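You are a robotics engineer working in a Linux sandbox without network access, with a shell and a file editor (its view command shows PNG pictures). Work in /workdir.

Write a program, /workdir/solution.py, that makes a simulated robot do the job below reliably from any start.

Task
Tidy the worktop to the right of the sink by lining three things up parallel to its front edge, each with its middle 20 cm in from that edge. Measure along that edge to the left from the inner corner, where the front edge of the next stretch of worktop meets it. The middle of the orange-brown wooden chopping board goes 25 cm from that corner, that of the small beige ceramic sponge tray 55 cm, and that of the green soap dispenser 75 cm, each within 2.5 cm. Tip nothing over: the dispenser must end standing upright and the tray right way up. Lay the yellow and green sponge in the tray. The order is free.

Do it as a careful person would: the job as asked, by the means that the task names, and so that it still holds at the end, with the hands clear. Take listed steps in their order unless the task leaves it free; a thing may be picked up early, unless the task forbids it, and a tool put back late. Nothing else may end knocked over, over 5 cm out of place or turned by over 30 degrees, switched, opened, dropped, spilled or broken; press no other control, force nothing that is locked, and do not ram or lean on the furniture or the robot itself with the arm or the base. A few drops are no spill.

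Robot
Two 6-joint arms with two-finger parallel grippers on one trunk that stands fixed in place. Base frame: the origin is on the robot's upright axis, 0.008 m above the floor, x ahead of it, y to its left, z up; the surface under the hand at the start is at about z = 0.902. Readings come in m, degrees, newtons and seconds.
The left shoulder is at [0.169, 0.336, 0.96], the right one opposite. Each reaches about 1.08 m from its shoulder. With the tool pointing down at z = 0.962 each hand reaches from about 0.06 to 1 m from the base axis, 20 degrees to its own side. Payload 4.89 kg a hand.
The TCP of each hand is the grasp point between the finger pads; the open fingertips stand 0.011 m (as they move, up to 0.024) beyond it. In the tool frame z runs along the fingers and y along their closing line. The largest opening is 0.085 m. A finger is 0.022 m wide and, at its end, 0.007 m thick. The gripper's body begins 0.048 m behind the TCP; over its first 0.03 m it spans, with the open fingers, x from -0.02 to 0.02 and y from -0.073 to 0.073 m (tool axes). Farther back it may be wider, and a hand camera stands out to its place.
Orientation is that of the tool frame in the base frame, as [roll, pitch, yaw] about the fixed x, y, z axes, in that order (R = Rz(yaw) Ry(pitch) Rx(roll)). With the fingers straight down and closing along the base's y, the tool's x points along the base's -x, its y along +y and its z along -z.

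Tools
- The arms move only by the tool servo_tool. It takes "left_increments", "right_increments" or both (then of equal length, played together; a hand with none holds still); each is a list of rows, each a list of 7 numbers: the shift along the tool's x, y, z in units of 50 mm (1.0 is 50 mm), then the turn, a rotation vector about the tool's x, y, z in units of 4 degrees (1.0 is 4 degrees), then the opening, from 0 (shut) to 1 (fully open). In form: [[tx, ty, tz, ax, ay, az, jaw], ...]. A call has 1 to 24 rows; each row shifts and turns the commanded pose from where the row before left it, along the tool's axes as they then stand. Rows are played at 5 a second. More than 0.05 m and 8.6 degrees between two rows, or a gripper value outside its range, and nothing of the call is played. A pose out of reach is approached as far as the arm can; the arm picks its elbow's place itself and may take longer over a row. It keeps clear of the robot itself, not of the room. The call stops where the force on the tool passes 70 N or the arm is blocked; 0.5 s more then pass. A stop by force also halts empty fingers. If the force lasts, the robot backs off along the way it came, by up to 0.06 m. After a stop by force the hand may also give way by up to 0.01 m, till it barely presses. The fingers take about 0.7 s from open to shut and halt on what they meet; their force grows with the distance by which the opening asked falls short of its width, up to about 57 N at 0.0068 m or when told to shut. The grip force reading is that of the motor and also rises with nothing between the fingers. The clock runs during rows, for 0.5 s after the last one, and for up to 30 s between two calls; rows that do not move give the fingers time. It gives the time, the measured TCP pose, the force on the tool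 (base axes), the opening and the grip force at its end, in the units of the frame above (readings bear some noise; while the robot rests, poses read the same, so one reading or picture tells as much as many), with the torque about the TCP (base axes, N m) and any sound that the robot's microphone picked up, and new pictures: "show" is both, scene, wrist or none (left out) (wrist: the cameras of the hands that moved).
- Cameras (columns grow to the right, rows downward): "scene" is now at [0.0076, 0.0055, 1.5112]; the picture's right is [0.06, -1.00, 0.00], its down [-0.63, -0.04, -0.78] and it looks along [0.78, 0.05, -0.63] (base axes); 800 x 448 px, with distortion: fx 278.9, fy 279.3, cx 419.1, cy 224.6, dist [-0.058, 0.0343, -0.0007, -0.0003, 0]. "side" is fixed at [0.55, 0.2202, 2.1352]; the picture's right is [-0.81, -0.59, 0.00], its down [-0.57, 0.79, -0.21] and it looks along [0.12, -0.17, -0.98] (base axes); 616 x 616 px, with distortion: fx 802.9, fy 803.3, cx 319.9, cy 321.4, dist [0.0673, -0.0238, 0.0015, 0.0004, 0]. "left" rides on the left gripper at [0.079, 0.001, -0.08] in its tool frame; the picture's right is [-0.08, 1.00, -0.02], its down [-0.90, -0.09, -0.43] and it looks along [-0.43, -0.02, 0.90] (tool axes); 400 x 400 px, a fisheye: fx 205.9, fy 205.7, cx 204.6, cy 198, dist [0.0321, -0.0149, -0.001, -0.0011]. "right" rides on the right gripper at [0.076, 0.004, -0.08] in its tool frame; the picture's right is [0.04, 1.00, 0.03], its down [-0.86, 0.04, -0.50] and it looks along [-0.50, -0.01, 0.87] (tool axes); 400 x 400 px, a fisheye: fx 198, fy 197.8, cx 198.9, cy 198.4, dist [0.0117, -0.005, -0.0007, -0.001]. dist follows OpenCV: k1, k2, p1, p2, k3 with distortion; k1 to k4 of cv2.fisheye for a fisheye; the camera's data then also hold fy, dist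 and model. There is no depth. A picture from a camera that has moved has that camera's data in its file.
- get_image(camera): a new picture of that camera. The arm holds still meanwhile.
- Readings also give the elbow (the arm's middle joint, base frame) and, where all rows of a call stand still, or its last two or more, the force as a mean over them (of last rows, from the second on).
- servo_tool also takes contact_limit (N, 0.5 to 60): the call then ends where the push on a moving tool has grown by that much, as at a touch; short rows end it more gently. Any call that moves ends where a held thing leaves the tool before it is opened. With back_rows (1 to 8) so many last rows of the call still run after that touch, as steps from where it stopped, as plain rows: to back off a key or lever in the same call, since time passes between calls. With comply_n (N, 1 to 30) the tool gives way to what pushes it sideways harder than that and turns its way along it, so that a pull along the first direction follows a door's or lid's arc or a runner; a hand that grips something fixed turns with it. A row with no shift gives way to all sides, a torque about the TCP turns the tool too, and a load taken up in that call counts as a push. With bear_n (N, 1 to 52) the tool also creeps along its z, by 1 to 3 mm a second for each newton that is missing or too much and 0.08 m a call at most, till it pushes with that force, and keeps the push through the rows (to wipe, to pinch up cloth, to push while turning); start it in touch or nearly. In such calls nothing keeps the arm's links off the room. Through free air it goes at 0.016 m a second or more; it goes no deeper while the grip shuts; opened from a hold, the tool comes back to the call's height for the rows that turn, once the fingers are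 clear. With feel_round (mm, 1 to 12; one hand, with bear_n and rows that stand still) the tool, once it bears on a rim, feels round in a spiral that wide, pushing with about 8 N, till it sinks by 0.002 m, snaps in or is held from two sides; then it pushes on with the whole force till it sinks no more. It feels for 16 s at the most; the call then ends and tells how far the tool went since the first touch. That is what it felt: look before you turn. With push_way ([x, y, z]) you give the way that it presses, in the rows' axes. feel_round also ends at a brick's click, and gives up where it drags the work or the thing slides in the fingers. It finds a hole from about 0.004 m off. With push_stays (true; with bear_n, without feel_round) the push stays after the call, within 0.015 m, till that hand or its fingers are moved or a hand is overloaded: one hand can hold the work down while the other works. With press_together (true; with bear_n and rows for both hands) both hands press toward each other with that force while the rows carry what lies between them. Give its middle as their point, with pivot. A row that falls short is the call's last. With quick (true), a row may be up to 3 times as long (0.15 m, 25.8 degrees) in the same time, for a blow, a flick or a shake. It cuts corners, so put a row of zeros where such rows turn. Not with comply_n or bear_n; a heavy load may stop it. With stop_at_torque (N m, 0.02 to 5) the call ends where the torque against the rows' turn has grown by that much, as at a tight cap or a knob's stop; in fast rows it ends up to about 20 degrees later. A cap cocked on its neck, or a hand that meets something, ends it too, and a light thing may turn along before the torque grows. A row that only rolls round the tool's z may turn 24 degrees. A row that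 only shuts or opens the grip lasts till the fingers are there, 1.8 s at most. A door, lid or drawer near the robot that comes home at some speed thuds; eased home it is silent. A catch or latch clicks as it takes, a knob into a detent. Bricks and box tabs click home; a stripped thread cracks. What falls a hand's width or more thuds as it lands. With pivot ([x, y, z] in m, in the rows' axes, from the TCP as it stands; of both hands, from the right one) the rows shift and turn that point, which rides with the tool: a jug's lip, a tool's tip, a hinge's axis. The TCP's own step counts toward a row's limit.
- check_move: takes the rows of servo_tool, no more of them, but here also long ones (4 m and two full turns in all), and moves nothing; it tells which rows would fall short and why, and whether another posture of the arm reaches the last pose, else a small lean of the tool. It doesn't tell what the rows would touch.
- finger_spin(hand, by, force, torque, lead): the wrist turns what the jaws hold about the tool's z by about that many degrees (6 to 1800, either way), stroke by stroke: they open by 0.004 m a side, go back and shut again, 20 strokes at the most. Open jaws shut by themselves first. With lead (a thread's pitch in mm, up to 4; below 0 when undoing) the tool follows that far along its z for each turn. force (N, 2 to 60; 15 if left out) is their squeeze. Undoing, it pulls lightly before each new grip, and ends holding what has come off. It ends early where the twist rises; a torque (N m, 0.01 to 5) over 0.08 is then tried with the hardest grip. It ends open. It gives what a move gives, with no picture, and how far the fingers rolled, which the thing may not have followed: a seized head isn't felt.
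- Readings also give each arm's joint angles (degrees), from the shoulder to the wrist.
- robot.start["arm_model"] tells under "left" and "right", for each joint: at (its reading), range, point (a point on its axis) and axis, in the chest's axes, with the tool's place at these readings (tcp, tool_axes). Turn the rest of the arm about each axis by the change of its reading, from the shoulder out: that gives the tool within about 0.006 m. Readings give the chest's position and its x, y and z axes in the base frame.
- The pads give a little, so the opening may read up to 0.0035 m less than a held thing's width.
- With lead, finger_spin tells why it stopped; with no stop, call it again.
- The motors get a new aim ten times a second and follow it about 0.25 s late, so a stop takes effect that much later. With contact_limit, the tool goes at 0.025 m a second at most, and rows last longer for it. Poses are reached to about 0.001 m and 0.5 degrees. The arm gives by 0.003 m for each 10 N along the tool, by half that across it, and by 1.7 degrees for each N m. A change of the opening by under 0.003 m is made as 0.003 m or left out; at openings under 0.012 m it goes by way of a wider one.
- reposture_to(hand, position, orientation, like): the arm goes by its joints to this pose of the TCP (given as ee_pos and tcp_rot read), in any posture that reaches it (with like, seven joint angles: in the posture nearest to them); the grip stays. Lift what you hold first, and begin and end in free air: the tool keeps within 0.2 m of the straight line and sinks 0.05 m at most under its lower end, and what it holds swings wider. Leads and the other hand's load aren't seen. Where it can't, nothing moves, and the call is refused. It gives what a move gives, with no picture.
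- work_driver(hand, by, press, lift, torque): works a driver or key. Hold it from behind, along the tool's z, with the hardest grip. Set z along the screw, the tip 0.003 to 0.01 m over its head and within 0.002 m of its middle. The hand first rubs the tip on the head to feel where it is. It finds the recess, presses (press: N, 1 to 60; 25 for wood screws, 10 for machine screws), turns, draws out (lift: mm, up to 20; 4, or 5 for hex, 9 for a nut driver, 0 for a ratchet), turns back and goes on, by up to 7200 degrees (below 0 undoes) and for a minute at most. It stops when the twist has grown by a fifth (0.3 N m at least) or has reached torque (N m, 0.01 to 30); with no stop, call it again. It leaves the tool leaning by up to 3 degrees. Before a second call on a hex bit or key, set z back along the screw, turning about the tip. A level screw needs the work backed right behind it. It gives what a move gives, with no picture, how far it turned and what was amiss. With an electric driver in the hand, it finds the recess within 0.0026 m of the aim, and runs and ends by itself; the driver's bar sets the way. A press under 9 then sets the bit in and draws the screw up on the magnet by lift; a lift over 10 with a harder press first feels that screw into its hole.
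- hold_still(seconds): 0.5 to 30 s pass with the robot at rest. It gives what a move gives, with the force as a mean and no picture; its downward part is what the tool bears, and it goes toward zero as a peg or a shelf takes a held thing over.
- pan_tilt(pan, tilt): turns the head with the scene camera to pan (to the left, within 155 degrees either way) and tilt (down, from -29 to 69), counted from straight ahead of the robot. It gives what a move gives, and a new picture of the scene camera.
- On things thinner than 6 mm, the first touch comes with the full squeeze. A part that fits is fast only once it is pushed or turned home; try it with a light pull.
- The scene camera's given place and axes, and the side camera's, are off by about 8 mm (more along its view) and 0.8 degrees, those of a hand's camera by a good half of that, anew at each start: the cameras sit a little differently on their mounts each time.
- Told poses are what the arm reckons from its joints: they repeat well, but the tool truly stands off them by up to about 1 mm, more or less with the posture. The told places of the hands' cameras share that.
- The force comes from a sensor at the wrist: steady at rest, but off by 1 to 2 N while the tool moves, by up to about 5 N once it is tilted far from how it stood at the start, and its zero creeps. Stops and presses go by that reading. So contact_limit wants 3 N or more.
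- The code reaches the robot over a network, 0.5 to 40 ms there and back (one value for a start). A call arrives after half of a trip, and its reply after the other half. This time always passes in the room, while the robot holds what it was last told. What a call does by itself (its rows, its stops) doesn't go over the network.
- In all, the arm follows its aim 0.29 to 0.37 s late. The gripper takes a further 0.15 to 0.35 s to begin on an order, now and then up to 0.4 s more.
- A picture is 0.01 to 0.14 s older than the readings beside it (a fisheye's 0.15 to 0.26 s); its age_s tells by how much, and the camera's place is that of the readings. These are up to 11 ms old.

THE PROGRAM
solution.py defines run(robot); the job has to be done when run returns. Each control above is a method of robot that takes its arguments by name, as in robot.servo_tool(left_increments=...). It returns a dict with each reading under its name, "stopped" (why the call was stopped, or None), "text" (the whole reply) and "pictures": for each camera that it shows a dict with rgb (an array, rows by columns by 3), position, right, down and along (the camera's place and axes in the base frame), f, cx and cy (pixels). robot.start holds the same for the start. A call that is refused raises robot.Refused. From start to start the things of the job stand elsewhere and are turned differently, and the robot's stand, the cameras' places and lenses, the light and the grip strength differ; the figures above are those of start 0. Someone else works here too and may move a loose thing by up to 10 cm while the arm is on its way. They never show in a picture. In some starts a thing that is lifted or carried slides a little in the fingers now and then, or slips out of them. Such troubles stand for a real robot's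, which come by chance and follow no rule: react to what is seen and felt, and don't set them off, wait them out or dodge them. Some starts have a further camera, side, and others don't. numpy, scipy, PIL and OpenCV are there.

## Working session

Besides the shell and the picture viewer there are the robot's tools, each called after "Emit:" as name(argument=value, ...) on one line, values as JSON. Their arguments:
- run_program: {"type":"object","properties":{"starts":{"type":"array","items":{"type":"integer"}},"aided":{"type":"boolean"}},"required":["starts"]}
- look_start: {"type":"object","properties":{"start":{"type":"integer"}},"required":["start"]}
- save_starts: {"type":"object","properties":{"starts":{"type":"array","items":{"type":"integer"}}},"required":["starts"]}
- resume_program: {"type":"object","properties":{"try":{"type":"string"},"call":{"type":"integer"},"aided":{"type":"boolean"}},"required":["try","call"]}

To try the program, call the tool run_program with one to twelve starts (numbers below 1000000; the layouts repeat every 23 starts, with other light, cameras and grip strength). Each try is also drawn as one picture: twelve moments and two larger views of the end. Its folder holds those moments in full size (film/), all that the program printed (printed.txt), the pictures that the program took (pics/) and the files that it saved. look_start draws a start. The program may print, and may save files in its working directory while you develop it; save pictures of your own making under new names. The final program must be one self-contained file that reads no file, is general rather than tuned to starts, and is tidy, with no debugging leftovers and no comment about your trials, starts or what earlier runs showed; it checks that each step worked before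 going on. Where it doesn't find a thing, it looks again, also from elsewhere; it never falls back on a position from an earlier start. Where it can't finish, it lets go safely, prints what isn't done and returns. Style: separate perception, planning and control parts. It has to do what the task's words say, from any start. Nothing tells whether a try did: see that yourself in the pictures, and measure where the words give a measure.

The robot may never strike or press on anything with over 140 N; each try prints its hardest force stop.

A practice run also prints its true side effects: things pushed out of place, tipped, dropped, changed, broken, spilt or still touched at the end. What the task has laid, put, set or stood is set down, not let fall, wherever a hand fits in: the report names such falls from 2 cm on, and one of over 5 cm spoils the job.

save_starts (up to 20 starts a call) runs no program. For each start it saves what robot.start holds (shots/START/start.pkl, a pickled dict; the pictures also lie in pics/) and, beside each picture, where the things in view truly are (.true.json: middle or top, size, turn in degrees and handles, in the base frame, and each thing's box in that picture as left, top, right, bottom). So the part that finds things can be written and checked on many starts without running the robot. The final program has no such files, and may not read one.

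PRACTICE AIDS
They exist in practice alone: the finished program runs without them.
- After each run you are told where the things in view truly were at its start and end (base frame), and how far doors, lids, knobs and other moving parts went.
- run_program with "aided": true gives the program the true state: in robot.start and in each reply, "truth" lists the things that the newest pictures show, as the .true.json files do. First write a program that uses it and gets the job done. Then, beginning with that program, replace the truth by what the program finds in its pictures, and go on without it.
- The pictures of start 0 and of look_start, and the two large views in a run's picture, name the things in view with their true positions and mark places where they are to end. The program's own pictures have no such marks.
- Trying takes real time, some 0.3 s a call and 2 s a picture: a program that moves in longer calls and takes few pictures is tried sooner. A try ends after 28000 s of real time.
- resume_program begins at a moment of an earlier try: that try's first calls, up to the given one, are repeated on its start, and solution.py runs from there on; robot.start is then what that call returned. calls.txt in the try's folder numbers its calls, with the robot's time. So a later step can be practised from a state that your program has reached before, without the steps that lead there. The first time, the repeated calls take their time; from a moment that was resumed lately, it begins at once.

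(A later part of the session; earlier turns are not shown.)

```bash
cd /workdir && cat src/40_plan.py
```

```text
# --------------------------------------------------------------------------------------------------
# Planning
# --------------------------------------------------------------------------------------------------

TRAVEL_HEIGHT, BOARD_PLAY = 0.28, 0.012
STANDOFFS = {BOARD: (0.13, 0.05, 0.02), TRAY: (0.13, 0.06, 0.028), SPONGE: (0.13, 0.06, 0.028),
             DISPENSER: (0.14, 0.1, 0.07, 0.045, 0.022)}
# How high each thing is carried over the bare worktop, and over what lies on it.
LIFTS = {BOARD: (0.0, 0.0), TRAY: (0.012, 0.044), SPONGE: (0.016, 0.04), DISPENSER: (0.009, 0.042)}
HELD_OPENINGS = {BOARD: FULL_OPENING, TRAY: 0.005, SPONGE: 0.045, DISPENSER: 0.052}
# Costs: the most that a move may have to be taken at once, and that of taking a thing up a second time.
COMFORTABLE, SECOND_HANDLING = 4.5, 3.0


@dataclass(frozen=True, eq=False)
class Grasp:
    """The tool's pose in a thing's frame, once the shutting fingers have turned that frame by the skew.

    A rough grasp only serves to bring a thing to where it can be taken better.
    """
    hold: np.ndarray
    opening: float
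    cost: float
    skew: float = 0.0
    rough: bool = False

    def on(self, thing):
        return thing.pose @ turn("z", self.skew) @ self.hold


@dataclass(frozen=True, eq=False)
class Move:
    """A hand's way of taking a thing to the goal, with the other hand's grasp if that has to help.

    The route lists the thing's poses on the way.
    """
    name: str
    hand: str
    grasp: Grasp
    goal: np.ndarray
    cost: float
    helping: Grasp = None
    route: tuple = ()

    @property
    def parts(self):
        """The move as each of the hands in it makes it."""
        if self.helping is None:
            return [self]
        return [self, replace(self, hand=other_hand(self.hand), grasp=self.helping, helping=self.grasp)]


def cheapest(*moves):
    return min(filter(None, moves), key=lambda move: move.cost, default=None)


def board_grasps(board, heading):
    """The board is too wide for the jaws, so the open fingers come down beside it, to push it that way."""
    half = SECTIONS[BOARD][-1][2 if heading % 180 else 1] * board.scale
    for lean, spin in product((0, 15), (0, 180)):
        tips = turn("z", heading) @ shift(-half - BOARD_PLAY - FINGER_WIDTH / 2, 0, 0.006 + lean / 10000)
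        hold = tips @ pointing(0, lean) @ turn("z", spin) @ shift(0, 0, -fingertip_reach(FULL_OPENING))
        yield Grasp(hold, FULL_OPENING, lean / 50 + (spin == 0) / 4)


def tray_grasps(tray):
    """The fingers pinch a wall, leaning as it does."""
    long_walls = [(heading, 0.037, offset, 35 * abs(offset))
                  for heading in (90, 270) for offset in (0, -0.018, 0.018, -0.036, 0.036)]
    end_walls = [(heading, 0.082, 0, 2.5) for heading in (0, 180)]
    for (heading, out, offset, cost), spin in product(long_walls + end_walls, (-90, 90)):
        tips = turn("z", heading) @ shift(-out * tray.scale, offset, 0.0105) @ pointing(0, 18) @ turn("z", spin)
        yield Grasp(tips @ shift(0, 0, -fingertip_reach(0)), 0.028, cost)


def sponge_grasps(sponge):
    """The fingers take the long sides. Only nearly square grasps leave them room to open in the tray."""
    skews, pitches, rolls = (0, -8, 8, -20, 20, -30, 30), (0, -15, 15, -28, 28, -42), (0, -14, 14, -26, 26)
    for end, skew, pitch, roll in product((0, 180), skews, pitches, rolls):
        rough = abs(skew) > 10 or abs(pitch) > 30 or roll != 0
        sines = np.abs(np.sin(np.radians([pitch, roll])))
        height = max(0.42 * sponge.height + 0.006 * sines[0], 0.003 + sines @ (0.011, 0.036))
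        tips = shift(0, 0, height) @ turn("x", roll) @ pointing(0, pitch)
        cost = (skew / 22) ** 2 + (pitch / 40) ** 2 + (roll / 14) ** 2
        yield Grasp(tips @ shift(0, 0, -fingertip_reach(0.045)), FULL_OPENING if rough else 0.072, cost,
                    end + skew, rough)


def dispenser_grasps(dispenser):
    """The fingers take the bottle from the side, so that the hand stays clear of the pump."""
    for heading, lean in product(range(0, 360, 12), (58, 66)):
        hold = shift(0, 0, 0.57 * dispenser.height) @ pointing(0, lean) @ shift(0, 0, -0.005)
        yield Grasp(hold, FULL_OPENING, (lean - 58) / 20, heading)


GRASPS = {TRAY: tray_grasps, SPONGE: sponge_grasps, DISPENSER: dispenser_grasps}


def goal_of(scene, name):
    """Where a thing is to end: the long ones lie along the front edge."""
    if name == SPONGE:
        return scene.things[TRAY].pose @ shift(0, 0, TRAY_FLOOR)
    return scene.worktop @ shift(FROM_EDGE, FROM_CORNER[name]) @ turn("z", 90)


def shortfall(gaps, wanted, hard=True):
    """A cost that grows as a gap falls short of the wanted one; if hard, infinite once it is shut."""
    cost = 4 * np.maximum(0, 1 - gaps / wanted) ** 2
    return np.where(gaps > 0, cost, np.inf) if hard else cost


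def gaps_to(tree, spheres):
    """The gap from each set of spheres to a tree's points, where that is small enough to matter."""
    radii = spheres[..., 3]
    return (tree.query(spheres[..., :3], distance_upper_bound=radii.max() + 0.05)[0] - radii).min(1)


class Planner:
    """Chooses grasps, routes and ways that are in reach and keep the arms off everything else."""

    def __init__(self, hands, scene):
        self.hands, self.scene, self.failures = hands, scene, []

    def parking(self, hand):
        side = 0.56 if hand == "left" else max(-0.52, self.scene.worktop[1, 3] + 0.17)
        return shift(0.42, side, self.scene.worktop[2, 3] + TRAVEL_HEIGHT) @ pointing()

    def room_cost(self, spheres):
        """The cost of nearness to the worktop, the wall, the corner's appliances, the tap and the trunk."""
        inward, leftward, height = np.moveaxis(transform(inverse(self.scene.worktop), spheres[..., :3]), -1, 0)
        radius = spheres[..., 3]
        top = np.maximum(np.where(radius > 0.01, height - 0.004, height + 0.02), np.minimum(-inward, leftward))
        corner = leftward - np.minimum(0.1, 0.6 * inward - 0.1)
        tap = np.maximum(1.15 - leftward, 0.3 - inward)
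        trunk = np.hypot(spheres[..., 0] - TRUNK_X, spheres[..., 1]) - np.interp(spheres[..., 2], *TRUNK_PROFILE)
        limits = (top, 0.015), (WORKTOP_DEPTH - inward, 0.015), (corner, 0.03), (tap, 0.03), (trunk, 0.02)
        return sum(shortfall((gaps - radius).min(1), wanted) for gaps, wanted in limits)

    def crowding(self, spheres, without=(), touching=(), hard=True):
        """The cost of nearness to things and clutter. The fingers may be at those that they are touching."""
        cost = shortfall(gaps_to(self.scene.clutter, spheres), 0.02, hard=False)
        for name, thing in self.scene.things.items():
            if name in touching:
                cost += shortfall(gaps_to(thing.tree, spheres[:, spheres[0, :, 3] > 0.0165]), 0.008)
            elif name not in without:
                cost += shortfall(gaps_to(thing.tree, spheres), 0.05 if name == DISPENSER else 0.02, hard)
        return cost

    def risk(self, hand, poses, opening, without=(), touching=(), others=None):
        """How unwelcome each tool pose is: zero with room all round, infinite where it is impossible.

        The other hand is taken to be parked, unless its poses are given.
        """
        arm, other_arm = self.hands.arms[hand], self.hands.arms[other_hand(hand)]
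        joints, margin = arm.solve(poses)
        cost = shortfall(margin, 18)
        reached = np.isfinite(cost)
        if reached.any():
            others = self.parking(other_hand(hand))[None] if others is None else others[reached]
            spheres, other = arm.spheres(joints[reached], opening), other_arm.spheres(other_arm.solve(others)[0], 0)
            bulky = spheres[0, :, 3] > 0.03
            pairs = [(spheres[:, bulky], other[:, bulky]), (spheres[:, Arm.HAND], spheres[:, Arm.FOREARM])]
            pairs += [(spheres[:, part], spheres[:, Arm.UPPER_ARM]) for part in (Arm.HAND, Arm.WRIST)]
            cost[reached] += sum(shortfall(gaps_between(a, b) - 0.02, 0.025) for a, b in pairs)
            cost[reached] += self.room_cost(spheres) + self.crowding(spheres, without, touching)
        return cost

    def move_risk(self, move, frames, back=0.0):
        """The risk for the hands of a move, drawn back that far, with the thing in each of the frames."""
        tools = {part.hand: frames @ part.grasp.hold @ shift(0, 0, -back) for part in move.parts}
        return sum(self.risk(hand, poses, move.grasp.opening, self.carried(move.name), (), tools.get(other_hand(hand)))
                   for hand, poses in tools.items())

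    def way_to(self, hand, target):
        """Waypoints for the empty hand, over the top of everything unless it is a short way; or None."""
        start, level = self.hands.pose(hand), self.scene.worktop[2, 3]
        ways = [[target]] if apart(start, target)[0] < 0.12 else []
        for height in (TRAVEL_HEIGHT, TRAVEL_HEIGHT - 0.1):
            up, over = (shift(0, 0, max(0, level + height - pose[2, 3])) @ pose for pose in (start, target))
            middle = (up[:3, 3] + over[:3, 3]) / 2
            ways += [[up, over, target], [up, shift(*middle) @ pointing(), over, target],
                     [up, shift(0.55, *middle[1:]) @ pointing(), over, target],
                     [shift(0.6, *middle[1:]) @ pointing(), target]]
        best, least = None, np.inf
        for way in ways:
            poses = along([start, *way], 0.025, 8)
            poses = poses[min(3, len(poses) - 1):]
            others = np.broadcast_to(self.hands.pose(other_hand(hand)), poses.shape)
            cost = self.risk(hand, poses, self.hands.opening(hand), others=others).max()
            if cost < least - 0.5 and self.hands.can_follow(hand, way):
                best, least = way, cost
            if least < 1:
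                break
        return best

    def viewpoint(self, hand, wanted):
        """The nearest comfortable pose to the one wanted for a look, or None."""
        changes = np.array(list(product((0, -0.06, 0.06, -0.12, 0.12, 0.18), (0, -0.06, 0.06), (0, -25, 25))))
        poses = np.array([shift(x, y) @ wanted @ turn("z", spin) for x, y, spin in changes])
        cost = self.risk(hand, poses, FULL_OPENING) + np.abs(changes) @ (3, 4, 0.01)
        return poses[cost.argmin()] if np.isfinite(cost.min()) else None

    def next_move(self, names):
        """A move for the first of these things that has a comfortable one, else the least awkward; or None."""
        best = None
        for name in names:
            turns = range(0, 360, 15 if name == DISPENSER else 180)
            move = self.best_move(name, [goal_of(self.scene, name) @ turn("z", angle) for angle in turns])
            if name == SPONGE and not (move and move.cost < COMFORTABLE):
                move = cheapest(move, self.best_move(name, self.staging_places(name), staging=True))
            best = cheapest(best, move)
            if best and best.cost < COMFORTABLE:
                break
        return best

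    def staging_places(self, name):
        """Poses on the most open spots in easy reach, for a thing that is to be taken afresh."""
        spots = transform(self.scene.worktop, grid(np.arange(0.3, 0.44, 0.03), np.arange(0.3, 0.85, 0.03)))
        spots = spots[np.linalg.norm(spots - self.scene.things[name].place, axis=-1) > 0.05]
        taken = np.vstack([self.scene.clutter.data] + [t.body() for t in self.scene.things.values() if t.name != name])
        room = np.minimum(cKDTree(taken).query(spots)[0], 0.09)
        order = np.argsort(np.linalg.norm(spots - self.scene.things[name].place, axis=1) - 10 * room)
        return [shift(*spot) @ turn("z", angle) for spot in spots[order[:6:3]] for angle in range(0, 360, 45)]

    def carried(self, name):
        return (TRAY, SPONGE) if name == TRAY and self.scene.sponge_offset() is not None else (name,)

    def best_move(self, name, goals, staging=False):
        """The cheapest move of a thing to one of the goals, or None."""
        if name == BOARD:
            options = self.board_options(goals)
        else:
            grasps = [grasp for grasp in GRASPS[name](self.scene.things[name]) if staging or not grasp.rough]
            options = [option for hand in HANDS for option in self.options(name, hand, grasps, goals)]
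        best = None
        for option in sorted(options, key=lambda option: option.cost)[:8]:
            if best and best.cost < option.cost + 0.7:
                break
            best = cheapest(best, self.routed(option))
        return replace(best, cost=best.cost + SECOND_HANDLING) if best and staging else best

    def board_options(self, goals):
        """The moves, as yet without a route, in which the hands hold the board by opposite sides."""
        board = self.scene.things[BOARD]
        ends = np.array([board.pose, min(goals, key=lambda goal: apart(board.pose, goal)[1])])
        for heading in range(0, 360, 90):
            for right, left in product(board_grasps(board, heading), board_grasps(board, heading + 180)):
                move = Move(BOARD, "right", right, ends[1], right.cost + left.cost, helping=left)
                risk = np.max([self.move_risk(move, ends, back) for back in (0, STANDOFFS[BOARD][0])])
                if np.isfinite(risk):
                    yield replace(move, cost=move.cost + risk)

    def options(self, name, hand, grasps, goals):
        """The moves, as yet without a route, whose two ends this hand can manage."""
        thing = self.scene.things[name]
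        touching = (SPONGE, TRAY) if name == SPONGE else (name,)
        backs = np.array([shift(0, 0, -back) for back in (0, 0.02, 0.06, STANDOFFS[name][0])])

        def end_costs(poses, opening, without):
            ends = (np.array(poses)[:, None] @ backs).reshape(-1, 4, 4)
            at_hand = [other for other in touching if other not in without]
            return self.risk(hand, ends, opening, without, at_hand).reshape(len(poses), -1).max(1)

        picks = []
        for opening in {grasp.opening for grasp in grasps}:
            group = [grasp for grasp in grasps if grasp.opening == opening]
            poses = [grasp.on(thing) for grasp in group]
            for grasp, pose, cost in zip(group, poses, end_costs(poses, opening, ())):
                setbacks = sum(failure[:2] == (name, hand) and apart(pose, failure[2])[1] < 20
                               for failure in self.failures)
                picks.append((cost + grasp.cost + setbacks + apart(pose, pointing())[1] / 200, grasp, pose))
        picks = [pick for pick in sorted(picks, key=lambda pick: pick[0])[:12] if np.isfinite(pick[0])]
        for cost, grasp, pose in picks:
            places = [goal @ grasp.hold for goal in goals]
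            for goal, place, extra in zip(goals, places, end_costs(places, grasp.opening, self.carried(name))):
                if np.isfinite(extra):
                    yield Move(name, hand, grasp, goal, cost + extra + apart(pose, place)[1] / 90)

    def routed(self, move):
        """The move with its best route: low, and rather round what is in the way than over it; or None."""
        thing, carried, (low, high) = self.scene.things[move.name], self.carried(move.name), LIFTS[move.name]
        start = thing.pose @ turn("z", move.grasp.skew)
        rim = np.insert(RIMS[move.name] * thing.scale, 3, 0.002, axis=1)
        load = np.vstack([np.linspace(a, b, int(np.linalg.norm(b - a) / 0.012) + 1, endpoint=False)
                          for a, b in zip(rim, np.roll(rim, 1, 0))])
        holds = np.array([part.grasp.hold for part in move.parts])
        gripper = np.vstack(moved_spheres(holds, hand_spheres(HELD_OPENINGS[move.name])))

        def crowding(poses):
            return np.maximum(*(self.crowding(moved_spheres(poses, part), carried, hard=False)
                                for part in (load, gripper)))

        spots = transform(self.scene.worktop, grid(np.arange(0.1, 0.56, 0.07), np.arange(0.2, 0.88, 0.07)))
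        turned = between(start, move.goal, (0, 0.5, 1))
        vias = [turned[1]] + [shift(*(spot - pose[:3, 3])) @ pose for spot in spots.reshape(-1, 3) for pose in turned]
        lengths = np.array([apart(start, via)[0] + apart(via, move.goal)[0] for via in vias])
        efforts = 8 * (lengths - lengths[0]) + 0.2 * (np.arange(len(vias)) > 0)
        best, bar = None, 12.0
        for index in np.argsort(efforts):
            if efforts[index] > bar:
                break
            route = along([start, vias[index], move.goal], 0.022, 8)
            route[:, 2, 3] = self.scene.worktop[2, 3] + low
            low_crowding = crowding(route)
            hop = ndimage.binary_dilation(low_crowding > crowding(shift(0, 0, high - low) @ route) + 0.8)
            route[hop, 2, 3] += high - low
            nearness = crowding(route) if hop.any() else low_crowding
            cost = efforts[index] + np.maximum(0, nearness - max(nearness[-1], nearness[0] / 2)).sum() / 2
            cost += hop.sum() * (0.12 if move.name == SPONGE else 0.3)
            if cost < bar:
                cost += self.move_risk(move, route).mean()
            if cost < bar:
                best, bar = replace(move, cost=move.cost + cost, route=tuple(route)), cost - 0.3
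        return best

    def over_tray(self, move, held):
        """The held sponge's pose once it has gone level to the tray's middle; None if there is no way."""
        tray = self.scene.things[TRAY].pose
        swing = wrapped(heading_of(tray) - heading_of(held), 180)
        over = shift(*(tray - held)[:2, 3]) @ held @ turn("z", swing)
        way = along([held, over], 0.02, 8) @ move.grasp.hold
        return over if np.isfinite(self.risk(move.hand, way, move.grasp.opening, (SPONGE, TRAY))).all() else None
```

```bash
cd /workdir && cat src/50_control.py
```

```text
# --------------------------------------------------------------------------------------------------
# Control
# --------------------------------------------------------------------------------------------------

ROWS_PER_CALL, ROW_SHIFT, ROW_TURN = 24, 0.05, 4.0
# Paces, as the metres and the degrees of one row.
BRISK, STEADY, GENTLE = (0.04, 8.0), (0.012, 3.0), (0.003, 1.5)
TOUCH_FORCE, WIPING_FORCE, CLAMPING_FORCE = 4.0, 16.0, 20.0


class Mishap(Exception):
    """A step that didn't work."""


class Displaced(Mishap):
    """A thing is no longer where the step took it to be."""


def standing(rows):
    """A path that goes nowhere for so many rows."""
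    return np.tile(np.eye(4), (rows + 1, 1, 1))


class Hands:
    """Moves the two arms, and keeps their latest readings and their cameras' mounts."""

    def __init__(self, robot):
        self.robot, self.state = robot, robot.start
        self.arms = {hand: Arm(robot.start, hand) for hand in HANDS}
        self.mounts = {hand: np.zeros(6) for hand in HANDS}
        self.jaws = {hand: min(1.0, self.opening(hand) / FULL_OPENING) for hand in HANDS}
        self.holding = False

    def pose(self, hand):
        return shift(*self.state[f"{hand}_ee_pos"]) @ turn("xyz", self.state[f"{hand}_tcp_rot"])

    def opening(self, hand):
        return max(0.0, self.state[f"{hand}_gripper_width"])

    def spheres(self, hand):
        joints = np.radians(self.state[f"{hand}_joint angles"])[self.arms[hand].used]
        return self.arms[hand].spheres(joints[None], self.opening(hand))[0]

    def look(self, hand):
        """A view from the hand's camera, once the hand has come to rest."""
        self.state = self.robot.hold_still(seconds=0.5)
        picture = self.robot.get_image(camera=hand)["pictures"][hand]
        return View(hand, picture, np.vstack([self.spheres(each) for each in HANDS]), self.mounts[hand])

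    def increments(self, hand, path):
        """The rows that take a hand from each pose of a path to the next."""
        steps = inverse(path[:-1]) @ path[1:]
        turns = Rotation.from_matrix(steps[:, :3, :3]).as_rotvec(degrees=True)
        jaws = np.full(len(steps), self.jaws[hand])
        return np.column_stack([steps[:, :3, 3] / ROW_SHIFT, turns / ROW_TURN, jaws]).tolist()

    def path(self, hand, waypoints, pace):
        return along([self.pose(hand), *waypoints], *pace)

    def can_follow(self, hand, waypoints):
        """Whether the robot itself finds the way in reach and clear of its own body."""
        path = self.path(hand, waypoints, BRISK)
        path = path[np.unique(np.linspace(0, len(path) - 1, ROWS_PER_CALL + 1).round().astype(int))]
        try:
            reply = self.robot.check_move(**{f"{hand}_increments": self.increments(hand, path)})
        except self.robot.Refused:
            return False
        return "fall short" not in reply["text"]

    def play(self, paths, **options):
        """Takes one hand or both along their paths; gives the reason why they were stopped, or None."""
        for first in range(0, max(map(len, paths.values())) - 1, ROWS_PER_CALL):
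            rows = {f"{hand}_increments": self.increments(hand, path[first:first + ROWS_PER_CALL + 1])
                    for hand, path in paths.items()}
            try:
                self.state = self.robot.servo_tool(**rows, **options)
            except self.robot.Refused as refusal:
                raise Mishap(f"a move was refused: {refusal}") from refusal
            if "left the tool" in (self.state["stopped"] or "") and self.holding:
                self.holding = False
                raise Displaced("it slipped out of the fingers")
            if self.state["stopped"]:
                return self.state["stopped"]
        return None

    def follow(self, paths, **options):
        """Plays the paths and makes sure that the hands arrive."""
        stopped = self.play(paths, **options)
        if stopped or not all(near(self.pose(hand), path[-1], 0.012, 4) for hand, path in paths.items()):
            raise Mishap(stopped or "the hand fell short")

    def move(self, hand, waypoints, pace=BRISK, **options):
        try:
            self.follow({hand: self.path(hand, waypoints, pace)}, **options)
        except Mishap as mishap:
            if "left the tool" not in str(mishap):  # Else the fingers only came off what they had touched.
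                raise
            self.follow({hand: self.path(hand, waypoints, pace)}, **options)

    def feel_along(self, hand, waypoints, pace, force):
        """Goes through the waypoints only as far as the push on the hand stays under the force."""
        stopped = self.play({hand: self.path(hand, waypoints, pace)}, contact_limit=force)
        if stopped and "blocked" in stopped:
            raise Mishap(stopped)

    def clamp(self):
        """Presses the hands toward each other, and makes sure that something is between them."""
        stopped = self.play(dict.fromkeys(HANDS, standing(8)), press_together=True, bear_n=CLAMPING_FORCE)
        if stopped or min(np.linalg.norm(self.state[f"{hand}_force"]) for hand in HANDS) < CLAMPING_FORCE / 2:
            raise Mishap(stopped or "it isn't between the hands")

    def move_clamped(self, poses):
        """Takes what is clamped between the hands from the first of the poses through the others."""
        changes = along(poses, *STEADY) @ inverse(poses[0])
        self.follow({hand: changes @ self.pose(hand) for hand in HANDS}, press_together=True, bear_n=CLAMPING_FORCE)

    def grip(self, hand, opening):
        """Drives the fingers toward the opening; gives the opening at which they halt."""
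        self.jaws[hand] = float(np.clip(opening / FULL_OPENING, 0, 1))
        for _ in range(3):
            before = self.opening(hand)
            if abs(before - opening) < 0.002:
                break
            self.play({hand: standing(1)})
            if abs(self.opening(hand) - before) < 0.001:
                break
        return self.opening(hand)
```

```bash
cd /workdir && cat src/60_job.py; cat dev/debug.py
```

```text
# --------------------------------------------------------------------------------------------------
# The job
# --------------------------------------------------------------------------------------------------

ORDER = (BOARD, TRAY, SPONGE, DISPENSER)
MOST_ATTEMPTS = 8
# The middle of the region in which the worktop's corner is sought.
SEARCH_FRAME = shift(0.35, -0.6, 0.91)
# Looks over the worktop: the hand, in from the edge, left of the corner, heading, lean.
FIRST_LOOKS = [("right", 0.22, 0.36, 0, 0), ("right", 0.19, 0.5, 40, -15), ("right", 0.09, 0.28, -40, -5)]
SPARE_LOOKS = [("right", 0.08, 0.4, 0, -15), ("right", 0.1, 0.2, 45, -15), ("right", 0.25, 0.5, -30, -10)]
RIGHT_LOOKS = [("right", 0.12, 0.13, 30, -10), ("right", 0.28, 0.4, 10, 20)]
LEFT_LOOKS = [("left", 0.12, 0.72, 0, 0), ("left", 0.3, 0.58, -40, 20), ("left", 0.32, 0.74, 30, 25),
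              ("left", 0.36, 0.72, -75, 0)]
LAST_LOOKS = [("left", FROM_EDGE, 0.65, 0, 10), ("right", FROM_EDGE, 0.35, 0, 10)]
# The opening asked while a thing is held, and the readings that tell that it is.
SQUEEZES = {TRAY: 0.0, SPONGE: 0.04, DISPENSER: 0.036}
HELD_WIDTHS = {TRAY: (0.0015, 0.009), SPONGE: (0.034, 0.056), DISPENSER: (0.043, 0.06)}
OPENING_IN_TRAY = 0.057


class Job:
    def __init__(self, robot):
        self.hands, self.scene = Hands(robot), Scene(SEARCH_FRAME)
        self.planner = Planner(self.hands, self.scene)
        self.attempts = dict.fromkeys(ORDER, 0)
        self.placings = dict.fromkeys(ORDER, 0)

    # ---- Getting about ----

    def travel(self, hand, target):
        way = self.planner.way_to(hand, target)
        if way is None:
            raise Mishap(f"the {hand} hand has no free way")
        self.hands.move(hand, way)

    def park(self, hand):
        if apart(self.hands.pose(hand), self.planner.parking(hand))[0] > 0.025:
            self.travel(hand, self.planner.parking(hand))

    # ---- Looking ----

    def views(self, looks):
        """The views from those of the looks that the hands can get to, taken one by one."""
        for hand, inward, leftward, heading, lean in looks:
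            wanted = self.scene.worktop @ shift(inward, leftward, TRAVEL_HEIGHT) @ pointing(heading, lean)
            pose = self.planner.viewpoint(hand, wanted)
            self.park(other_hand(hand))
            way = None if pose is None else self.planner.way_to(hand, pose)
            if way:
                self.hands.move(hand, way)
                self.hands.grip(hand, FULL_OPENING)
                yield self.hands.look(hand)

    def sees(self, hand, name):
        """Looks from where the hand is; tells whether the thing shows."""
        return name in self.scene.observe(self.hands.look(hand), name)

    def calibrate(self, hand, views, height_spread):
        """Finds the mount of a hand's camera and the worktop's height; tells whether that worked."""
        for _ in range(2):
            found = calibrate(views, self.scene.worktop[2, 3], height_spread) if views else None
            if found is None:
                return False
            self.hands.mounts[hand], height = found
            self.scene.worktop = shift(0, 0, height - self.scene.worktop[2, 3]) @ self.scene.worktop
            for view in views:
                view.remount(self.hands.mounts[hand])
        return True

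    def find_worktop(self, views, reach, swing, witnesses):
        """Puts the worktop's frame on its inner corner, adding to the views till that shows."""
        spare_views = self.views(SPARE_LOOKS)
        while True:
            if self.calibrate("right", views, 0.02):
                edge = find_front_edge(views, self.scene.worktop, reach, swing)
                corner = None if edge is None else find_corner(views, edge, witnesses)
                if corner is not None:
                    self.scene.worktop = corner
                    return
            views.append(next(spare_views, None))
            if views[-1] is None:
                raise Mishap("the worktop's front edge and inner corner weren't found")

    def survey(self):
        """Finds the worktop and all that is on it."""
        views = list(self.views(FIRST_LOOKS))
        self.find_worktop(views, reach=0.22, swing=14, witnesses=1)
        views += self.views(RIGHT_LOOKS)
        self.find_worktop(views, reach=0.03, swing=2, witnesses=2)
        left_views = list(self.views(LEFT_LOOKS))
        self.calibrate("left", left_views, 0.0005)
        self.scene.take_stock(views + left_views)
        for name in ORDER:
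            if name not in self.scene.things:
                self.locate(name)

    def locate(self, name):
        """Looks for a thing from above where it was, then from all round; forgets it if it never shows."""
        looks = LEFT_LOOKS + RIGHT_LOOKS + LAST_LOOKS[::-1]
        self.scene.distrust(name)
        if name in self.scene.things:
            place = self.scene.things[name].place
            inward, leftward, _ = transform(inverse(self.scene.worktop), place)
            hand = "left" if place[1] > 0 else "right"
            looks.insert(0, (hand, min(inward, 0.35), leftward, 0, 20 * (inward > 0.35)))
        if not any(name in self.scene.observe(view, name) for view in self.views(looks)):
            self.scene.things.pop(name, None)

    def inspect(self):
        """Looks at every thing afresh."""
        for name in ORDER:
            self.scene.distrust(name)
        seen = set().union(*map(self.scene.observe, self.views(LAST_LOOKS)))
        for name in ORDER:
            if name not in seen:
                self.locate(name)

    # ---- Handling ----

    def approach(self, move):
        """Brings the hand onto the thing in stages, and looks after each whether it still lies there."""
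        hand, name = move.hand, move.name
        aim = planned = move.grasp.on(self.scene.things[name])
        self.travel(hand, aim @ shift(0, 0, -STANDOFFS[name][0]))
        self.hands.grip(hand, move.grasp.opening)
        for standoff in (*STANDOFFS[name][1:], 0):
            if not self.sees(hand, name):
                raise Mishap("it doesn't show where it was")
            aim = move.grasp.on(self.scene.things[name])
            if not near(aim, planned, 0.02, 10):
                raise Displaced("it lies elsewhere now")
            self.hands.move(hand, [aim @ shift(0, 0, -standoff)], STEADY, contact_limit=TOUCH_FORCE + 1)
        if self.sees(hand, name) and not near(move.grasp.on(self.scene.things[name]), aim, 0.012, 10):
            raise Displaced("it lies elsewhere now")

    def slide(self, move):
        """Clamps the board between the hands, slides it along the route and takes the hands off it."""
        def middle():
            return between(*(self.as_held(part).pose for part in move.parts), [0.5])[0]

        try:
            self.hands.clamp()
            self.hands.move_clamped([middle(), *move.route[1:]])
        finally:
            board = self.scene.things[BOARD] = Thing(BOARD, middle())
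            for part in move.parts:
                self.hands.move(part.hand, [part.grasp.on(board)], GENTLE)

    def as_held(self, move):
        return Thing(move.name, self.hands.pose(move.hand) @ inverse(move.grasp.hold))

    def convey(self, move, poses, pace=STEADY):
        """Takes what the hand holds through the poses, and makes sure that it is still in the fingers."""
        self.hands.move(move.hand, [pose @ move.grasp.hold for pose in poses], pace)
        held = self.scene.things[move.name] = self.as_held(move)
        least, most = HELD_WIDTHS[move.name]
        if not least < self.hands.opening(move.hand) < most:
            raise Mishap("it isn't in the fingers")
        if not shows_at(self.hands.look(move.hand), self.scene.worktop, held):
            raise Mishap("it doesn't show in the fingers")

    def carry(self, move):
        """Takes the thing along the route, and sets it down at the goal or wherever something goes amiss."""
        lift = move.route[0][2, 3] - self.scene.things[move.name].place[2]
        self.hands.holding = True
        try:
            self.hands.grip(move.hand, SQUEEZES[move.name])
            self.convey(move, [shift(0, 0, lift) @ self.as_held(move).pose], GENTLE)
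            self.convey(move, move.route[1:])
            if move.name == SPONGE and self.scene.sponge_offset() is not None:
                self.follow_tray(move)
        finally:
            self.set_down(move)

    def follow_tray(self, move):
        """Brings the sponge over the tray as that lies now; failing that, takes it back."""
        for _ in range(3):
            if not self.sees(move.hand, TRAY):
                break
            held = self.as_held(move).pose
            over = self.planner.over_tray(move, held)
            if over is None:
                break
            if near(held, over, 0.005, 5):
                return
            self.convey(move, [over])
        self.convey(move, [shift(0, 0, move.route[-1][2, 3] - pose[2, 3]) @ pose for pose in move.route[::-1]])
        raise Displaced("the tray lies elsewhere now")

    def set_down(self, move):
        """Lowers the thing till it stands, unless it has slipped out, and lets go of it."""
        hand, name = move.hand, move.name
        lying = self.scene.things[name] = at_rest(self.as_held(move), self.scene.worktop, self.scene.things)
        still_held, self.hands.holding = self.hands.holding, False
        if still_held:
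            beyond = -0.003 if name == SPONGE else 0.003  # The squeezed sponge bulges downward.
            self.hands.feel_along(hand, [shift(0, 0, -beyond) @ lying.pose @ move.grasp.hold], GENTLE, TOUCH_FORCE)
        if still_held and name == SPONGE:
            self.wipe_off(move, lying)
        else:
            self.hands.grip(hand, move.grasp.opening)

    def wipe_off(self, move, sponge):
        """Foam clings to the pads, so they are wiped off it, and rise by stages while it is seen to stay."""
        def tool(ahead, height, angle=0):
            return sponge.pose @ shift(ahead, 0, height) @ turn("z", angle) @ move.grasp.hold

        def stays(height):
            self.hands.move(move.hand, [tool(0, height)], STEADY)
            self.scene.things[SPONGE] = sponge
            return self.sees(move.hand, SPONGE) and self.scene.things[SPONGE].scale < 1.05

        for twist in (0, 10, 12, 15):
            wipe = [tool(0.01 * way, -0.002, twist * way) for way in (0, 1, -1, 0)]
            self.hands.grip(move.hand, OPENING_IN_TRAY)
            self.hands.feel_along(move.hand, wipe, STEADY, WIPING_FORCE)
            self.hands.move(move.hand, [tool(0, 0.013)], STEADY)
            self.hands.grip(move.hand, OPENING_IN_TRAY + 0.013)
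            if stays(0.021) and stays(0.04):
                return

    def withdraw(self, move):
        """Draws the hand back from the thing the way it came in, as far as the arm allows."""
        tool = self.hands.pose(move.hand)
        grasp_level = self.scene.worktop[2, 3] + move.grasp.hold[2, 3]
        back = STANDOFFS[move.name][0] + (tool[2, 3] - grasp_level) / tool[2, 2]
        if back > 0.005:
            ways = [[tool @ shift(0, 0, -share * back)] for share in (1, 0.8, 0.6)]
            way = next((way for way in ways if self.hands.can_follow(move.hand, way)), ways[-1])
            self.hands.move(move.hand, way, STEADY)

    def attempt(self, move):
        """Makes a move. Whatever comes of it, the hand ends empty and the thing is looked at again."""
        hand, name = move.hand, move.name
        aim = move.grasp.on(self.scene.things[name])
        self.attempts[name] += 1
        try:
            self.park(other_hand(hand))
            for part in move.parts:
                self.approach(part)
            (self.slide if name == BOARD else self.carry)(move)
            self.placings[name] += 1
        except Mishap as mishap:
            print(f"Starting again with the {name}: {mishap}")
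            if not isinstance(mishap, Displaced):
                self.planner.failures.append((name, hand, aim))
        for part in move.parts:
            self.withdraw(part)
        if not self.sees(hand, name):
            self.locate(name)

    # ---- The whole ----

    def in_place(self, name):
        """Whether a thing was seen at its goal. The bar is set high at first, well inside what is asked."""
        thing = self.scene.things.get(name)
        if thing is None or thing.doubt >= UNSEEN:
            return False
        if name == SPONGE:
            offset = self.scene.sponge_offset()
            return offset is not None and (np.abs(transform(offset, RIMS[SPONGE])[:, :2]) < (0.085, 0.04)).all()
        offset = inverse(goal_of(self.scene, name)) @ thing.pose
        leeway = min(1 + 0.3 * self.placings[name], 2.2)
        askew = name != DISPENSER and abs(wrapped(heading_of(offset), 180)) > 2.5 * leeway
        return np.linalg.norm(offset[:2, 3]) < 0.009 * leeway and not askew

    def undone(self):
        return [name for name in ORDER if not self.in_place(name)]

    def next_move(self):
        names = [name for name in self.undone() if name in self.scene.things and self.attempts[name] < MOST_ATTEMPTS]
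        if TRAY in names or TRAY not in self.scene.things:
            names = [name for name in names if name != SPONGE]
        return self.planner.next_move(names)

    def work(self):
        """Makes moves till a fresh look at everything calls for no more."""
        self.survey()
        inspected = False
        while True:
            move = self.next_move()
            if move:
                self.attempt(move)
            elif inspected:
                return
            else:
                self.inspect()
            inspected = move is None


def run(robot):
    job = Job(robot)
    for step in (job.work, *(partial(job.park, hand) for hand in HANDS)):
        try:
            step()
        except Mishap as mishap:
            print(f"Stopped: {mishap}")
    print("Not done: " + ", ".join(job.undone()) if job.undone() else "Everything is in its place.")


# ---- DEBUG (dev only) ----
import pickle, time as _time
_TN={BOARD:'wooden chopping board',TRAY:'sponge tray',SPONGE:'sponge',DISPENSER:'soap dispenser'}
_T={}; _LOG=[]; _OUT=[]; _J=[]
def _say(*a): _OUT.append('%5.1f '%(_J[0].hands.state['time_s'] if _J else 0)+' '.join(str(x) for x in a))
def _true(name):
    t=_T.get(_TN[name])
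    if t is None: return None
    if 'corners' in t:
        c=np.array(t['corners'])[:,:2]; e=max([c[1]-c[0],c[2]-c[1]],key=np.linalg.norm)
        return np.array(t['centre']),np.degrees(np.arctan2(e[1],e[0])),t.get('tilt'),t.get('foot_top_z',[0])[0]
    return np.array(t['centre']),t.get('yaw',0),t.get('tilt'),t.get('foot_top_z',[0])[0]
def _cmp(th):
    t=_true(th.name); uv=transform(inverse(_J[0].scene.worktop),th.place)
    s='%s(u%.3f v%.3f d%.0f s%.2f'%(th.name[-4:],uv[1],uv[0],th.doubt*1000,th.scale)
    if t: s+=' e%s/%.0f t%s'%(np.round((th.place-t[0])[:2]*1000).astype(int),0 if th.name==DISPENSER else wrapped(heading_of(th.pose)-t[1],180),t[2])
    return s+')'
class _Robot:
    def __init__(s,r): s.r=r; s.start=s.take(r.start); s.Refused=r.Refused
    def take(s,rep):
        for t in rep.get('truth') or []: _T[t['name']]=t
        return rep
    def __getattr__(s,n):
        def f(**kw):
            rep=s.take(getattr(s.r,n)(**kw))
            if n=='get_image': _LOG.append(dict(tag='%d'%len(_LOG),cam=kw['camera'],pic=rep['pictures'][kw['camera']],st={**{k:v for k,v in _J[0].hands.state.items() if k not in('pictures','truth')},'arm_model':s.start['arm_model']},T=dict(_T),mount=_J[0].hands.mounts.get(kw['camera']),worktop=_J[0].scene.worktop,things={n:(t.pose,t.scale,t.doubt) for n,t in _J[0].scene.things.items()}))
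            if n=='servo_tool':
              for h in [h for h in HANDS if h+'_increments' in kw]:
                rows=kw[h+'_increments']
                if rep['stopped'] or len(kw)>1 or len(rows)==1 or _J[0].hands.holding: _say('   servo',h[0],len(rows),{k:v for k,v in kw.items() if 'incr' not in k},'h%.4f'%(rep[h+'_ee_pos'][2]-_J[0].scene.worktop[2,3]),'F',rep[h+'_force'],'M',rep[h+'_moment'],'w',rep[h+'_gripper_width'],rep[h+'_gripper_force'],(rep['stopped'] or '')[:90])
            if n=='check_move' and 'fall short' in rep['text']: _say('CHECK',rep['text'][:160])
            return rep
        return f
def _wrap(cls,name,after):
    old=getattr(cls,name)
    def new(self,*a,**k):
        t=_time.process_time(); r=old(self,*a,**k); after(self,r,_time.process_time()-t,*a); return r
    setattr(cls,name,new)
def _frame(self,r,t,*a):
    s=''
    if 'sink worktop' in _T:
        w=_T['sink worktop']; d=inverse(shift(*w['top'])@turn('z',w['yaw']+90)@shift(-0.15,-0.54))@self.scene.worktop; s='err %s yaw %.2f'%(np.round(d[:3,3]*1000,1),heading_of(d))
    _say('worktop',np.round(self.scene.worktop[:3,3],4),'%.2f'%heading_of(self.scene.worktop),s,'%.1fs'%t)
_wrap(Job,'find_worktop',_frame)
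_wrap(Scene,'observe',lambda s,r,t,v,*a:_say('#%d'%(len(_LOG)-1),v.camera[0],*[_cmp(s.things[n]) for n in ORDER if n in r]))
_wrap(Scene,'take_stock',lambda s,r,t,v:(_say('stock',*[_cmp(x) for x in s.things.values()],s.clutter.n,'%.1fs'%t),np.save('clutter.npy',s.clutter.data)))
_wrap(Planner,'next_move',lambda s,m,t,n:_say('PLAN',None if m is None else '%s %s c%.1f g%.1f skew%.0f hop%d rough%d'%(m.name,m.hand,m.cost,m.grasp.cost,m.grasp.skew,sum(p[2,3]-s.scene.worktop[2,3]>.03 for p in m.route),m.grasp.rough),'%.1fs'%t))
def _held(s,r,t,m,*a):
    tr=_true(m.name); tool=s.hands.pose(m.hand)
    _say('#%d'%(len(_LOG)-1),'held','' if not tr else 'true centre %s tilt %s foot %.3f'%(np.round(transform(m.grasp.hold@inverse(tool),tr[0])*1000,1),tr[2],tr[3]-s.scene.worktop[2,3]))
_wrap(Job,'convey',_held)
_wrap(Job,'__init__',lambda s,r,t,*a:_J.append(s))
_print=print
def print(*a): _say('PRINT',*a); _print(*a)
_run=run
def run(robot):
    try: _run(_Robot(robot))
    finally:
        open('debug.txt','w').write('\n'.join(_OUT)+'\n'); pickle.dump(_LOG,open('log.pkl','wb'))
```

```bash
cd /workdir && sed -i 's/corner = leftward - np.minimum(0.1, 0.6 \* inward - 0.1)/corner = leftward - np.minimum(-0.04, 0.6 * inward - 0.1)/' src/40_plan.py && cat dev/t23.py && cat src/*.py dev/debug.py > solution.py && python -c "import solution"
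```

```text
exec(open('/workdir/dev/t12.py').read().split("if __name__")[0])
for i in map(int,sys.argv[1:]):
    st,T=load(i); F=true_frame(T); sc=Scene(F); sc.things={n:true_thing(T,n) for n in TN}; H=FakeHands(st); P=Planner(H,sc); b=sc.things[BOARD]; out=[]
    if 'whisk' in T: sc.clutter=cKDTree(whisk_pts(T))
    oth=cKDTree(np.vstack([sc.clutter.data]+[x.body() for x in sc.things.values() if x is not b]))
    for k in range(7):
        new=b if k==0 else replace(b,pose=shift(*(0.09*np.array([np.cos(k*np.pi/3+i),np.sin(k*np.pi/3+i)])))@b.pose@turn('z',(-15,15)[k%2])); v,u,_=transform(inverse(F),new.place)
        if v<0.06 or oth.query(new.body())[0].min()<.005: continue
        sc.things[BOARD]=new; m=P.next_move([BOARD])
        out.append('NONE(u%.2f v%.2f)'%(u,v) if m is None else '%.1f%s'%(m.cost,'' if np.linalg.norm(m.grasp.hold[:2,3])>.13 else 'L'))
    print(i,*out,flush=True)
```

Emit:
run_program(starts=[31,33,28], aided=true)

```text
start 31: the program ran to its end; ended at 271 s after 202 calls; force stops 0; side effects: none; picture: runs/014_start31/film.png
truly, at the start (base frame, m): soap dispenser middle [0.89, 0.079, 0.984], turned -22.0 degrees; sink worktop top [0.456, -0.196, 0.9], turned -95.0 degrees; wooden chopping board middle [0.402, -0.457, 0.909], turned -75.0 degrees; sponge tray middle [0.663, 0.025, 0.913], turned -91.0 degrees; sponge middle [0.871, -0.217, 0.914]; whisk middle [0.661, -0.244, 0.916], turned -138.0 degrees; mixer tap spout middle [0.86, 0.566, 1.162], turned to 42.0 degrees (shut 0.0, open 60.0)
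truly, at the end (base frame, m): soap dispenser middle [0.529, 0.009, 0.984], turned -20.0 degrees; sink worktop top [0.456, -0.196, 0.9], turned -95.0 degrees; wooden chopping board middle [0.482, -0.494, 0.909], turned -95.0 degrees; sponge tray middle [0.509, -0.19, 0.913], turned -95.0 degrees; sponge middle [0.508, -0.19, 0.918]; mixer tap spout middle [0.86, 0.566, 1.162], turned to 42.0 degrees (shut 0.0, open 60.0)
truly, parts that move: mixer tap spout turns from 0 (shut) to 60 (open) degrees: 42 at the start, 42 to 42 on the way, 42 at the end; soap dispenser pump slides from 0 (shut) to 13 (open) mm: -0 at the start, -0 to -0 on the way, -0 at the end; worktop socket left switch turns from -10 (shut) to 10 (open) degrees: 10 at the start, 10 to 10 on the way, 10 at the end; worktop socket right switch turns from -10 (shut) to 10 (open) degrees: 10 at the start, 10 to 10 on the way, 10 at the end; air fryer heat dial turns from 0 (shut) to 240 (open) degrees: 0 at the start, 0 to 0 on the way, 0 at the end
Everything is in its place.

start 33: the program ran to its end; ended at 271 s after 198 calls; force stops 0; side effects: none; picture: runs/014_start33/film.png
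truly, at the start (base frame, m): soap dispenser middle [0.744, 0.256, 1.001], turned 179.0 degrees; sink worktop top [0.455, -0.07, 0.918], turned -94.0 degrees; wooden chopping board middle [0.487, -0.266, 0.926], turned -74.0 degrees; sponge tray middle [0.66, 0.124, 0.931], turned -90.0 degrees; sponge middle [0.83, -0.266, 0.931]; whisk middle [0.675, -0.162, 0.932], turned -93.0 degrees; soap dispenser pump middle [0.754, 0.256, 1.106], slid to -0.0 (shut 0.0, open 0.013)
truly, at the end (base frame, m): soap dispenser middle [0.526, 0.137, 1.001], turned -177.0 degrees; sink worktop top [0.455, -0.07, 0.918], turned -94.0 degrees; wooden chopping board middle [0.49, -0.361, 0.926], turned -92.0 degrees; sponge tray middle [0.511, -0.061, 0.931], turned -94.0 degrees; sponge middle [0.51, -0.063, 0.935]; mixer tap spout middle [0.84, 0.703, 1.18], turned to 42.0 degrees (shut 0.0, open 60.0); soap dispenser pump middle [0.535, 0.137, 1.106], slid to -0.0 (shut 0.0, open 0.013)
truly, parts that move: soap dispenser pump slides from 0 (shut) to 13 (open) mm: -0 at the start, -0 to -0 on the way, -0 at the end; mixer tap spout turns from 0 (shut) to 60 (open) degrees: 42 at the start, 42 to 42 on the way, 42 at the end; worktop socket left switch turns from -10 (shut) to 10 (open) degrees: 10 at the start, 10 to 10 on the way, 10 at the end; worktop socket right switch turns from -10 (shut) to 10 (open) degrees: 10 at the start, 10 to 10 on the way, 10 at the end
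Everything is in its place.

start 28: the program ran to its end; ended at 326 s after 242 calls; force stops 0; side effects: none; picture: runs/014_start28/film.png
truly, at the start (base frame, m): soap dispenser middle [0.869, 0.211, 0.996], turned -5.0 degrees; sink worktop top [0.467, -0.057, 0.912], turned -93.0 degrees; wooden chopping board middle [0.494, -0.28, 0.921], turned -73.0 degrees; sponge tray middle [0.687, 0.178, 0.925], turned -89.0 degrees; sponge middle [0.861, -0.075, 0.925]; whisk middle [0.75, -0.105, 0.927], turned -43.0 degrees; soap dispenser pump middle [0.859, 0.211, 1.1], slid to -0.0 (shut 0.0, open 0.013)
truly, at the end (base frame, m): soap dispenser middle [0.533, 0.151, 0.996], turned -4.0 degrees; sink worktop top [0.467, -0.057, 0.912], turned -93.0 degrees; wooden chopping board middle [0.504, -0.351, 0.921], turned -92.0 degrees; sponge tray middle [0.517, -0.047, 0.925], turned -93.0 degrees; sponge middle [0.517, -0.035, 0.929]; soap dispenser pump middle [0.523, 0.152, 1.1], slid to -0.0 (shut 0.0, open 0.013); mixer tap spout middle [0.838, 0.722, 1.174], turned to 42.0 degrees (shut 0.0, open 60.0)
truly, parts that move: soap dispenser pump slides from 0 (shut) to 13 (open) mm: -0 at the start, -0 to -0 on the way, -0 at the end; mixer tap spout turns from 0 (shut) to 60 (open) degrees: 42 at the start, 42 to 42 on the way, 42 at the end; worktop socket left switch turns from -10 (shut) to 10 (open) degrees: 10 at the start, 10 to 10 on the way, 10 at the end; worktop socket right switch turns from -10 (shut) to 10 (open) degrees: 10 at the start, 10 to 10 on the way, 10 at the end
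Everything is in its place.
```

```bash
cd /workdir && cat dev/sec.py; for s in 31 33 28; do echo "== $s"; python dev/sec.py runs/014_start$s "chopping board" 45 | cut -c1-220; done
```

```text
import sys,re
run,name,n=sys.argv[1],sys.argv[2],int(sys.argv[3]); skip=int(sys.argv[4]) if len(sys.argv)>4 else 0
L=open(run+'/debug.txt').read().splitlines(); on=False; out=[]
short={'sponge':'onge','sponge tray':'tray','soap dispenser':'nser','chopping board':'oard'}[name]
for l in L:
    if 'PLAN' in l: on=bool(re.search('PLAN %s (left|right)'%name,l))
    if on and not ("'contact_limit': 5" in l and 'stopped' not in l):
        l=re.sub(r' (?!%s)(oard|tray|onge|nser)\([^)]*\)'%short,'',l); l=re.sub(r' M \[[^\]]*\]','',l); l=re.sub(r'stopped in (row \d+) \(\w+ hand\): the (\w+ \w+).*',r'STOP \1 \2',l); out.append(l.replace('    servo',' s').replace('contact_limit','cl'))
print(run); print('\n'.join(out[skip:skip+n]))
== 31
runs/014_start31
 42.1 PLAN chopping board right c0.6 g0.0 skew0 hop0 rough0 1.7s
 58.0 #9 r oard(u0.274 v0.120 d4 s0.99 e[2 0]/-1 t0)
 63.1 #10 r oard(u0.273 v0.121 d4 s0.98 e[ 2 -2]/-1 t0)
 66.1 #11 r oard(u0.275 v0.117 d5 s1.00 e[-2  1]/-1 t0)
 68.8 #12 r oard(u0.273 v0.121 d4 s0.97 e[ 2 -1]/-1 t0)
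 76.6 #13 l oard(u0.278 v0.118 d4 s0.99 e[-1  3]/-1 t0)
 81.7 #14 l oard(u0.278 v0.118 d4 s0.98 e[-1  4]/-0 t0)
 84.6 #15 l oard(u0.278 v0.117 d5 s0.98 e[-1  4]/-0 t0)
 87.2 #16 l oard(u0.278 v0.117 d5 s0.98 e[-1  3]/-0 t0)
 87.2 s l 8 {'press_together': True, 'bear_n': 20.0} h0.0172 F [-5.8, 17.8, 1.5] w 0.0856 0.4 
 87.2 s r 8 {'press_together': True, 'bear_n': 20.0} h0.0177 F [5.0, -19.8, -1.9] w 0.0853 0.1 
 89.6 s l 8 {'press_together': True, 'bear_n': 20.0} h0.0170 F [-2.3, 19.5, -2.8] w 0.0853 0.4 
 89.6 s r 8 {'press_together': True, 'bear_n': 20.0} h0.0186 F [0.5, -19.2, -2.7] w 0.0853 0.0 
101.8 #17 r oard(u0.245 v0.202 d4 s0.99 e[1 0]/-1 t0)
== 33
runs/014_start33
 44.1 PLAN chopping board right c0.0 g0.0 skew0 hop0 rough0 1.4s
 58.8 #9 r oard(u0.346 v0.194 d4 s0.99 e[2 0]/-0 t0)
 63.9 #10 r oard(u0.345 v0.195 d4 s0.98 e[ 2 -1]/-0 t0)
 67.0 #11 r oard(u0.345 v0.195 d4 s0.98 e[ 2 -1]/-0 t0)
 69.7 #12 r oard(u0.344 v0.195 d5 s0.97 e[ 3 -2]/0 t0)
 76.2 #13 l oard(u0.347 v0.191 d4 s0.99 e[-1  1]/-0 t0)
 81.5 #14 l oard(u0.348 v0.191 d4 s0.98 e[-1  2]/0 t0)
 84.7 #15 l oard(u0.348 v0.191 d4 s0.97 e[-2  2]/0 t0)
 87.5 #16 l oard(u0.352 v0.193 d6 s0.95 e[1 6]/1 t0)
 87.5 s l 8 {'press_together': True, 'bear_n': 20.0} h0.0169 F [-7.3, 19.6, 3.6] w 0.0853 0.6 
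 87.5 s r 8 {'press_together': True, 'bear_n': 20.0} h0.0164 F [6.0, -18.0, -2.4] w 0.0853 0.1 
 90.2 s l 12 {'press_together': True, 'bear_n': 20.0} h0.0203 F [0.3, 3.0, 0.6] w 0.0853 0.1 
 90.2 s r 12 {'press_together': True, 'bear_n': 20.0} h0.0172 F [-0.1, 0.1, -0.2] w 0.0853 0.0 
103.0 #17 r oard(u0.251 v0.204 d4 s1.00 e[ 2 -1]/-1 t0)
== 28
runs/014_start28
 42.2 PLAN chopping board right c0.0 g0.0 skew0 hop0 rough0 1.6s
 57.4 #9 r oard(u0.319 v0.189 d5 s0.99 e[ 2 -1]/-0 t0)
 62.5 #10 r oard(u0.317 v0.190 d5 s0.97 e[ 2 -3]/-0 t0)
 65.5 #11 r oard(u0.318 v0.189 d5 s0.97 e[ 2 -2]/-0 t0)
 68.2 #12 r oard(u0.318 v0.189 d5 s0.97 e[ 2 -2]/-0 t0)
 74.7 #13 l oard(u0.321 v0.188 d4 s0.99 e[0 0]/0 t0)
 79.9 #14 l oard(u0.321 v0.187 d4 s0.99 e[0 1]/0 t0)
 83.0 #15 l oard(u0.322 v0.187 d4 s0.98 e[-1  1]/0 t0)
 85.7 #16 l oard(u0.321 v0.187 d5 s0.98 e[-1  1]/0 t0)
 85.7 s l 8 {'press_together': True, 'bear_n': 20.0} h0.0165 F [-7.2, 18.9, 2.5] w 0.0853 0.6 
 85.7 s r 8 {'press_together': True, 'bear_n': 20.0} h0.0178 F [7.3, -18.7, -1.0] w 0.0853 0.0 
 88.1 s l 8 {'press_together': True, 'bear_n': 20.0} h0.0188 F [0.2, 3.9, 0.2] w 0.0853 0.4 
 88.1 s r 8 {'press_together': True, 'bear_n': 20.0} h0.0179 F [-0.4, -1.7, -0.5] w 0.0853 0.4 
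100.0 #17 r oard(u0.248 v0.202 d4 s0.99 e[ 1 -1]/-1 t0)
```

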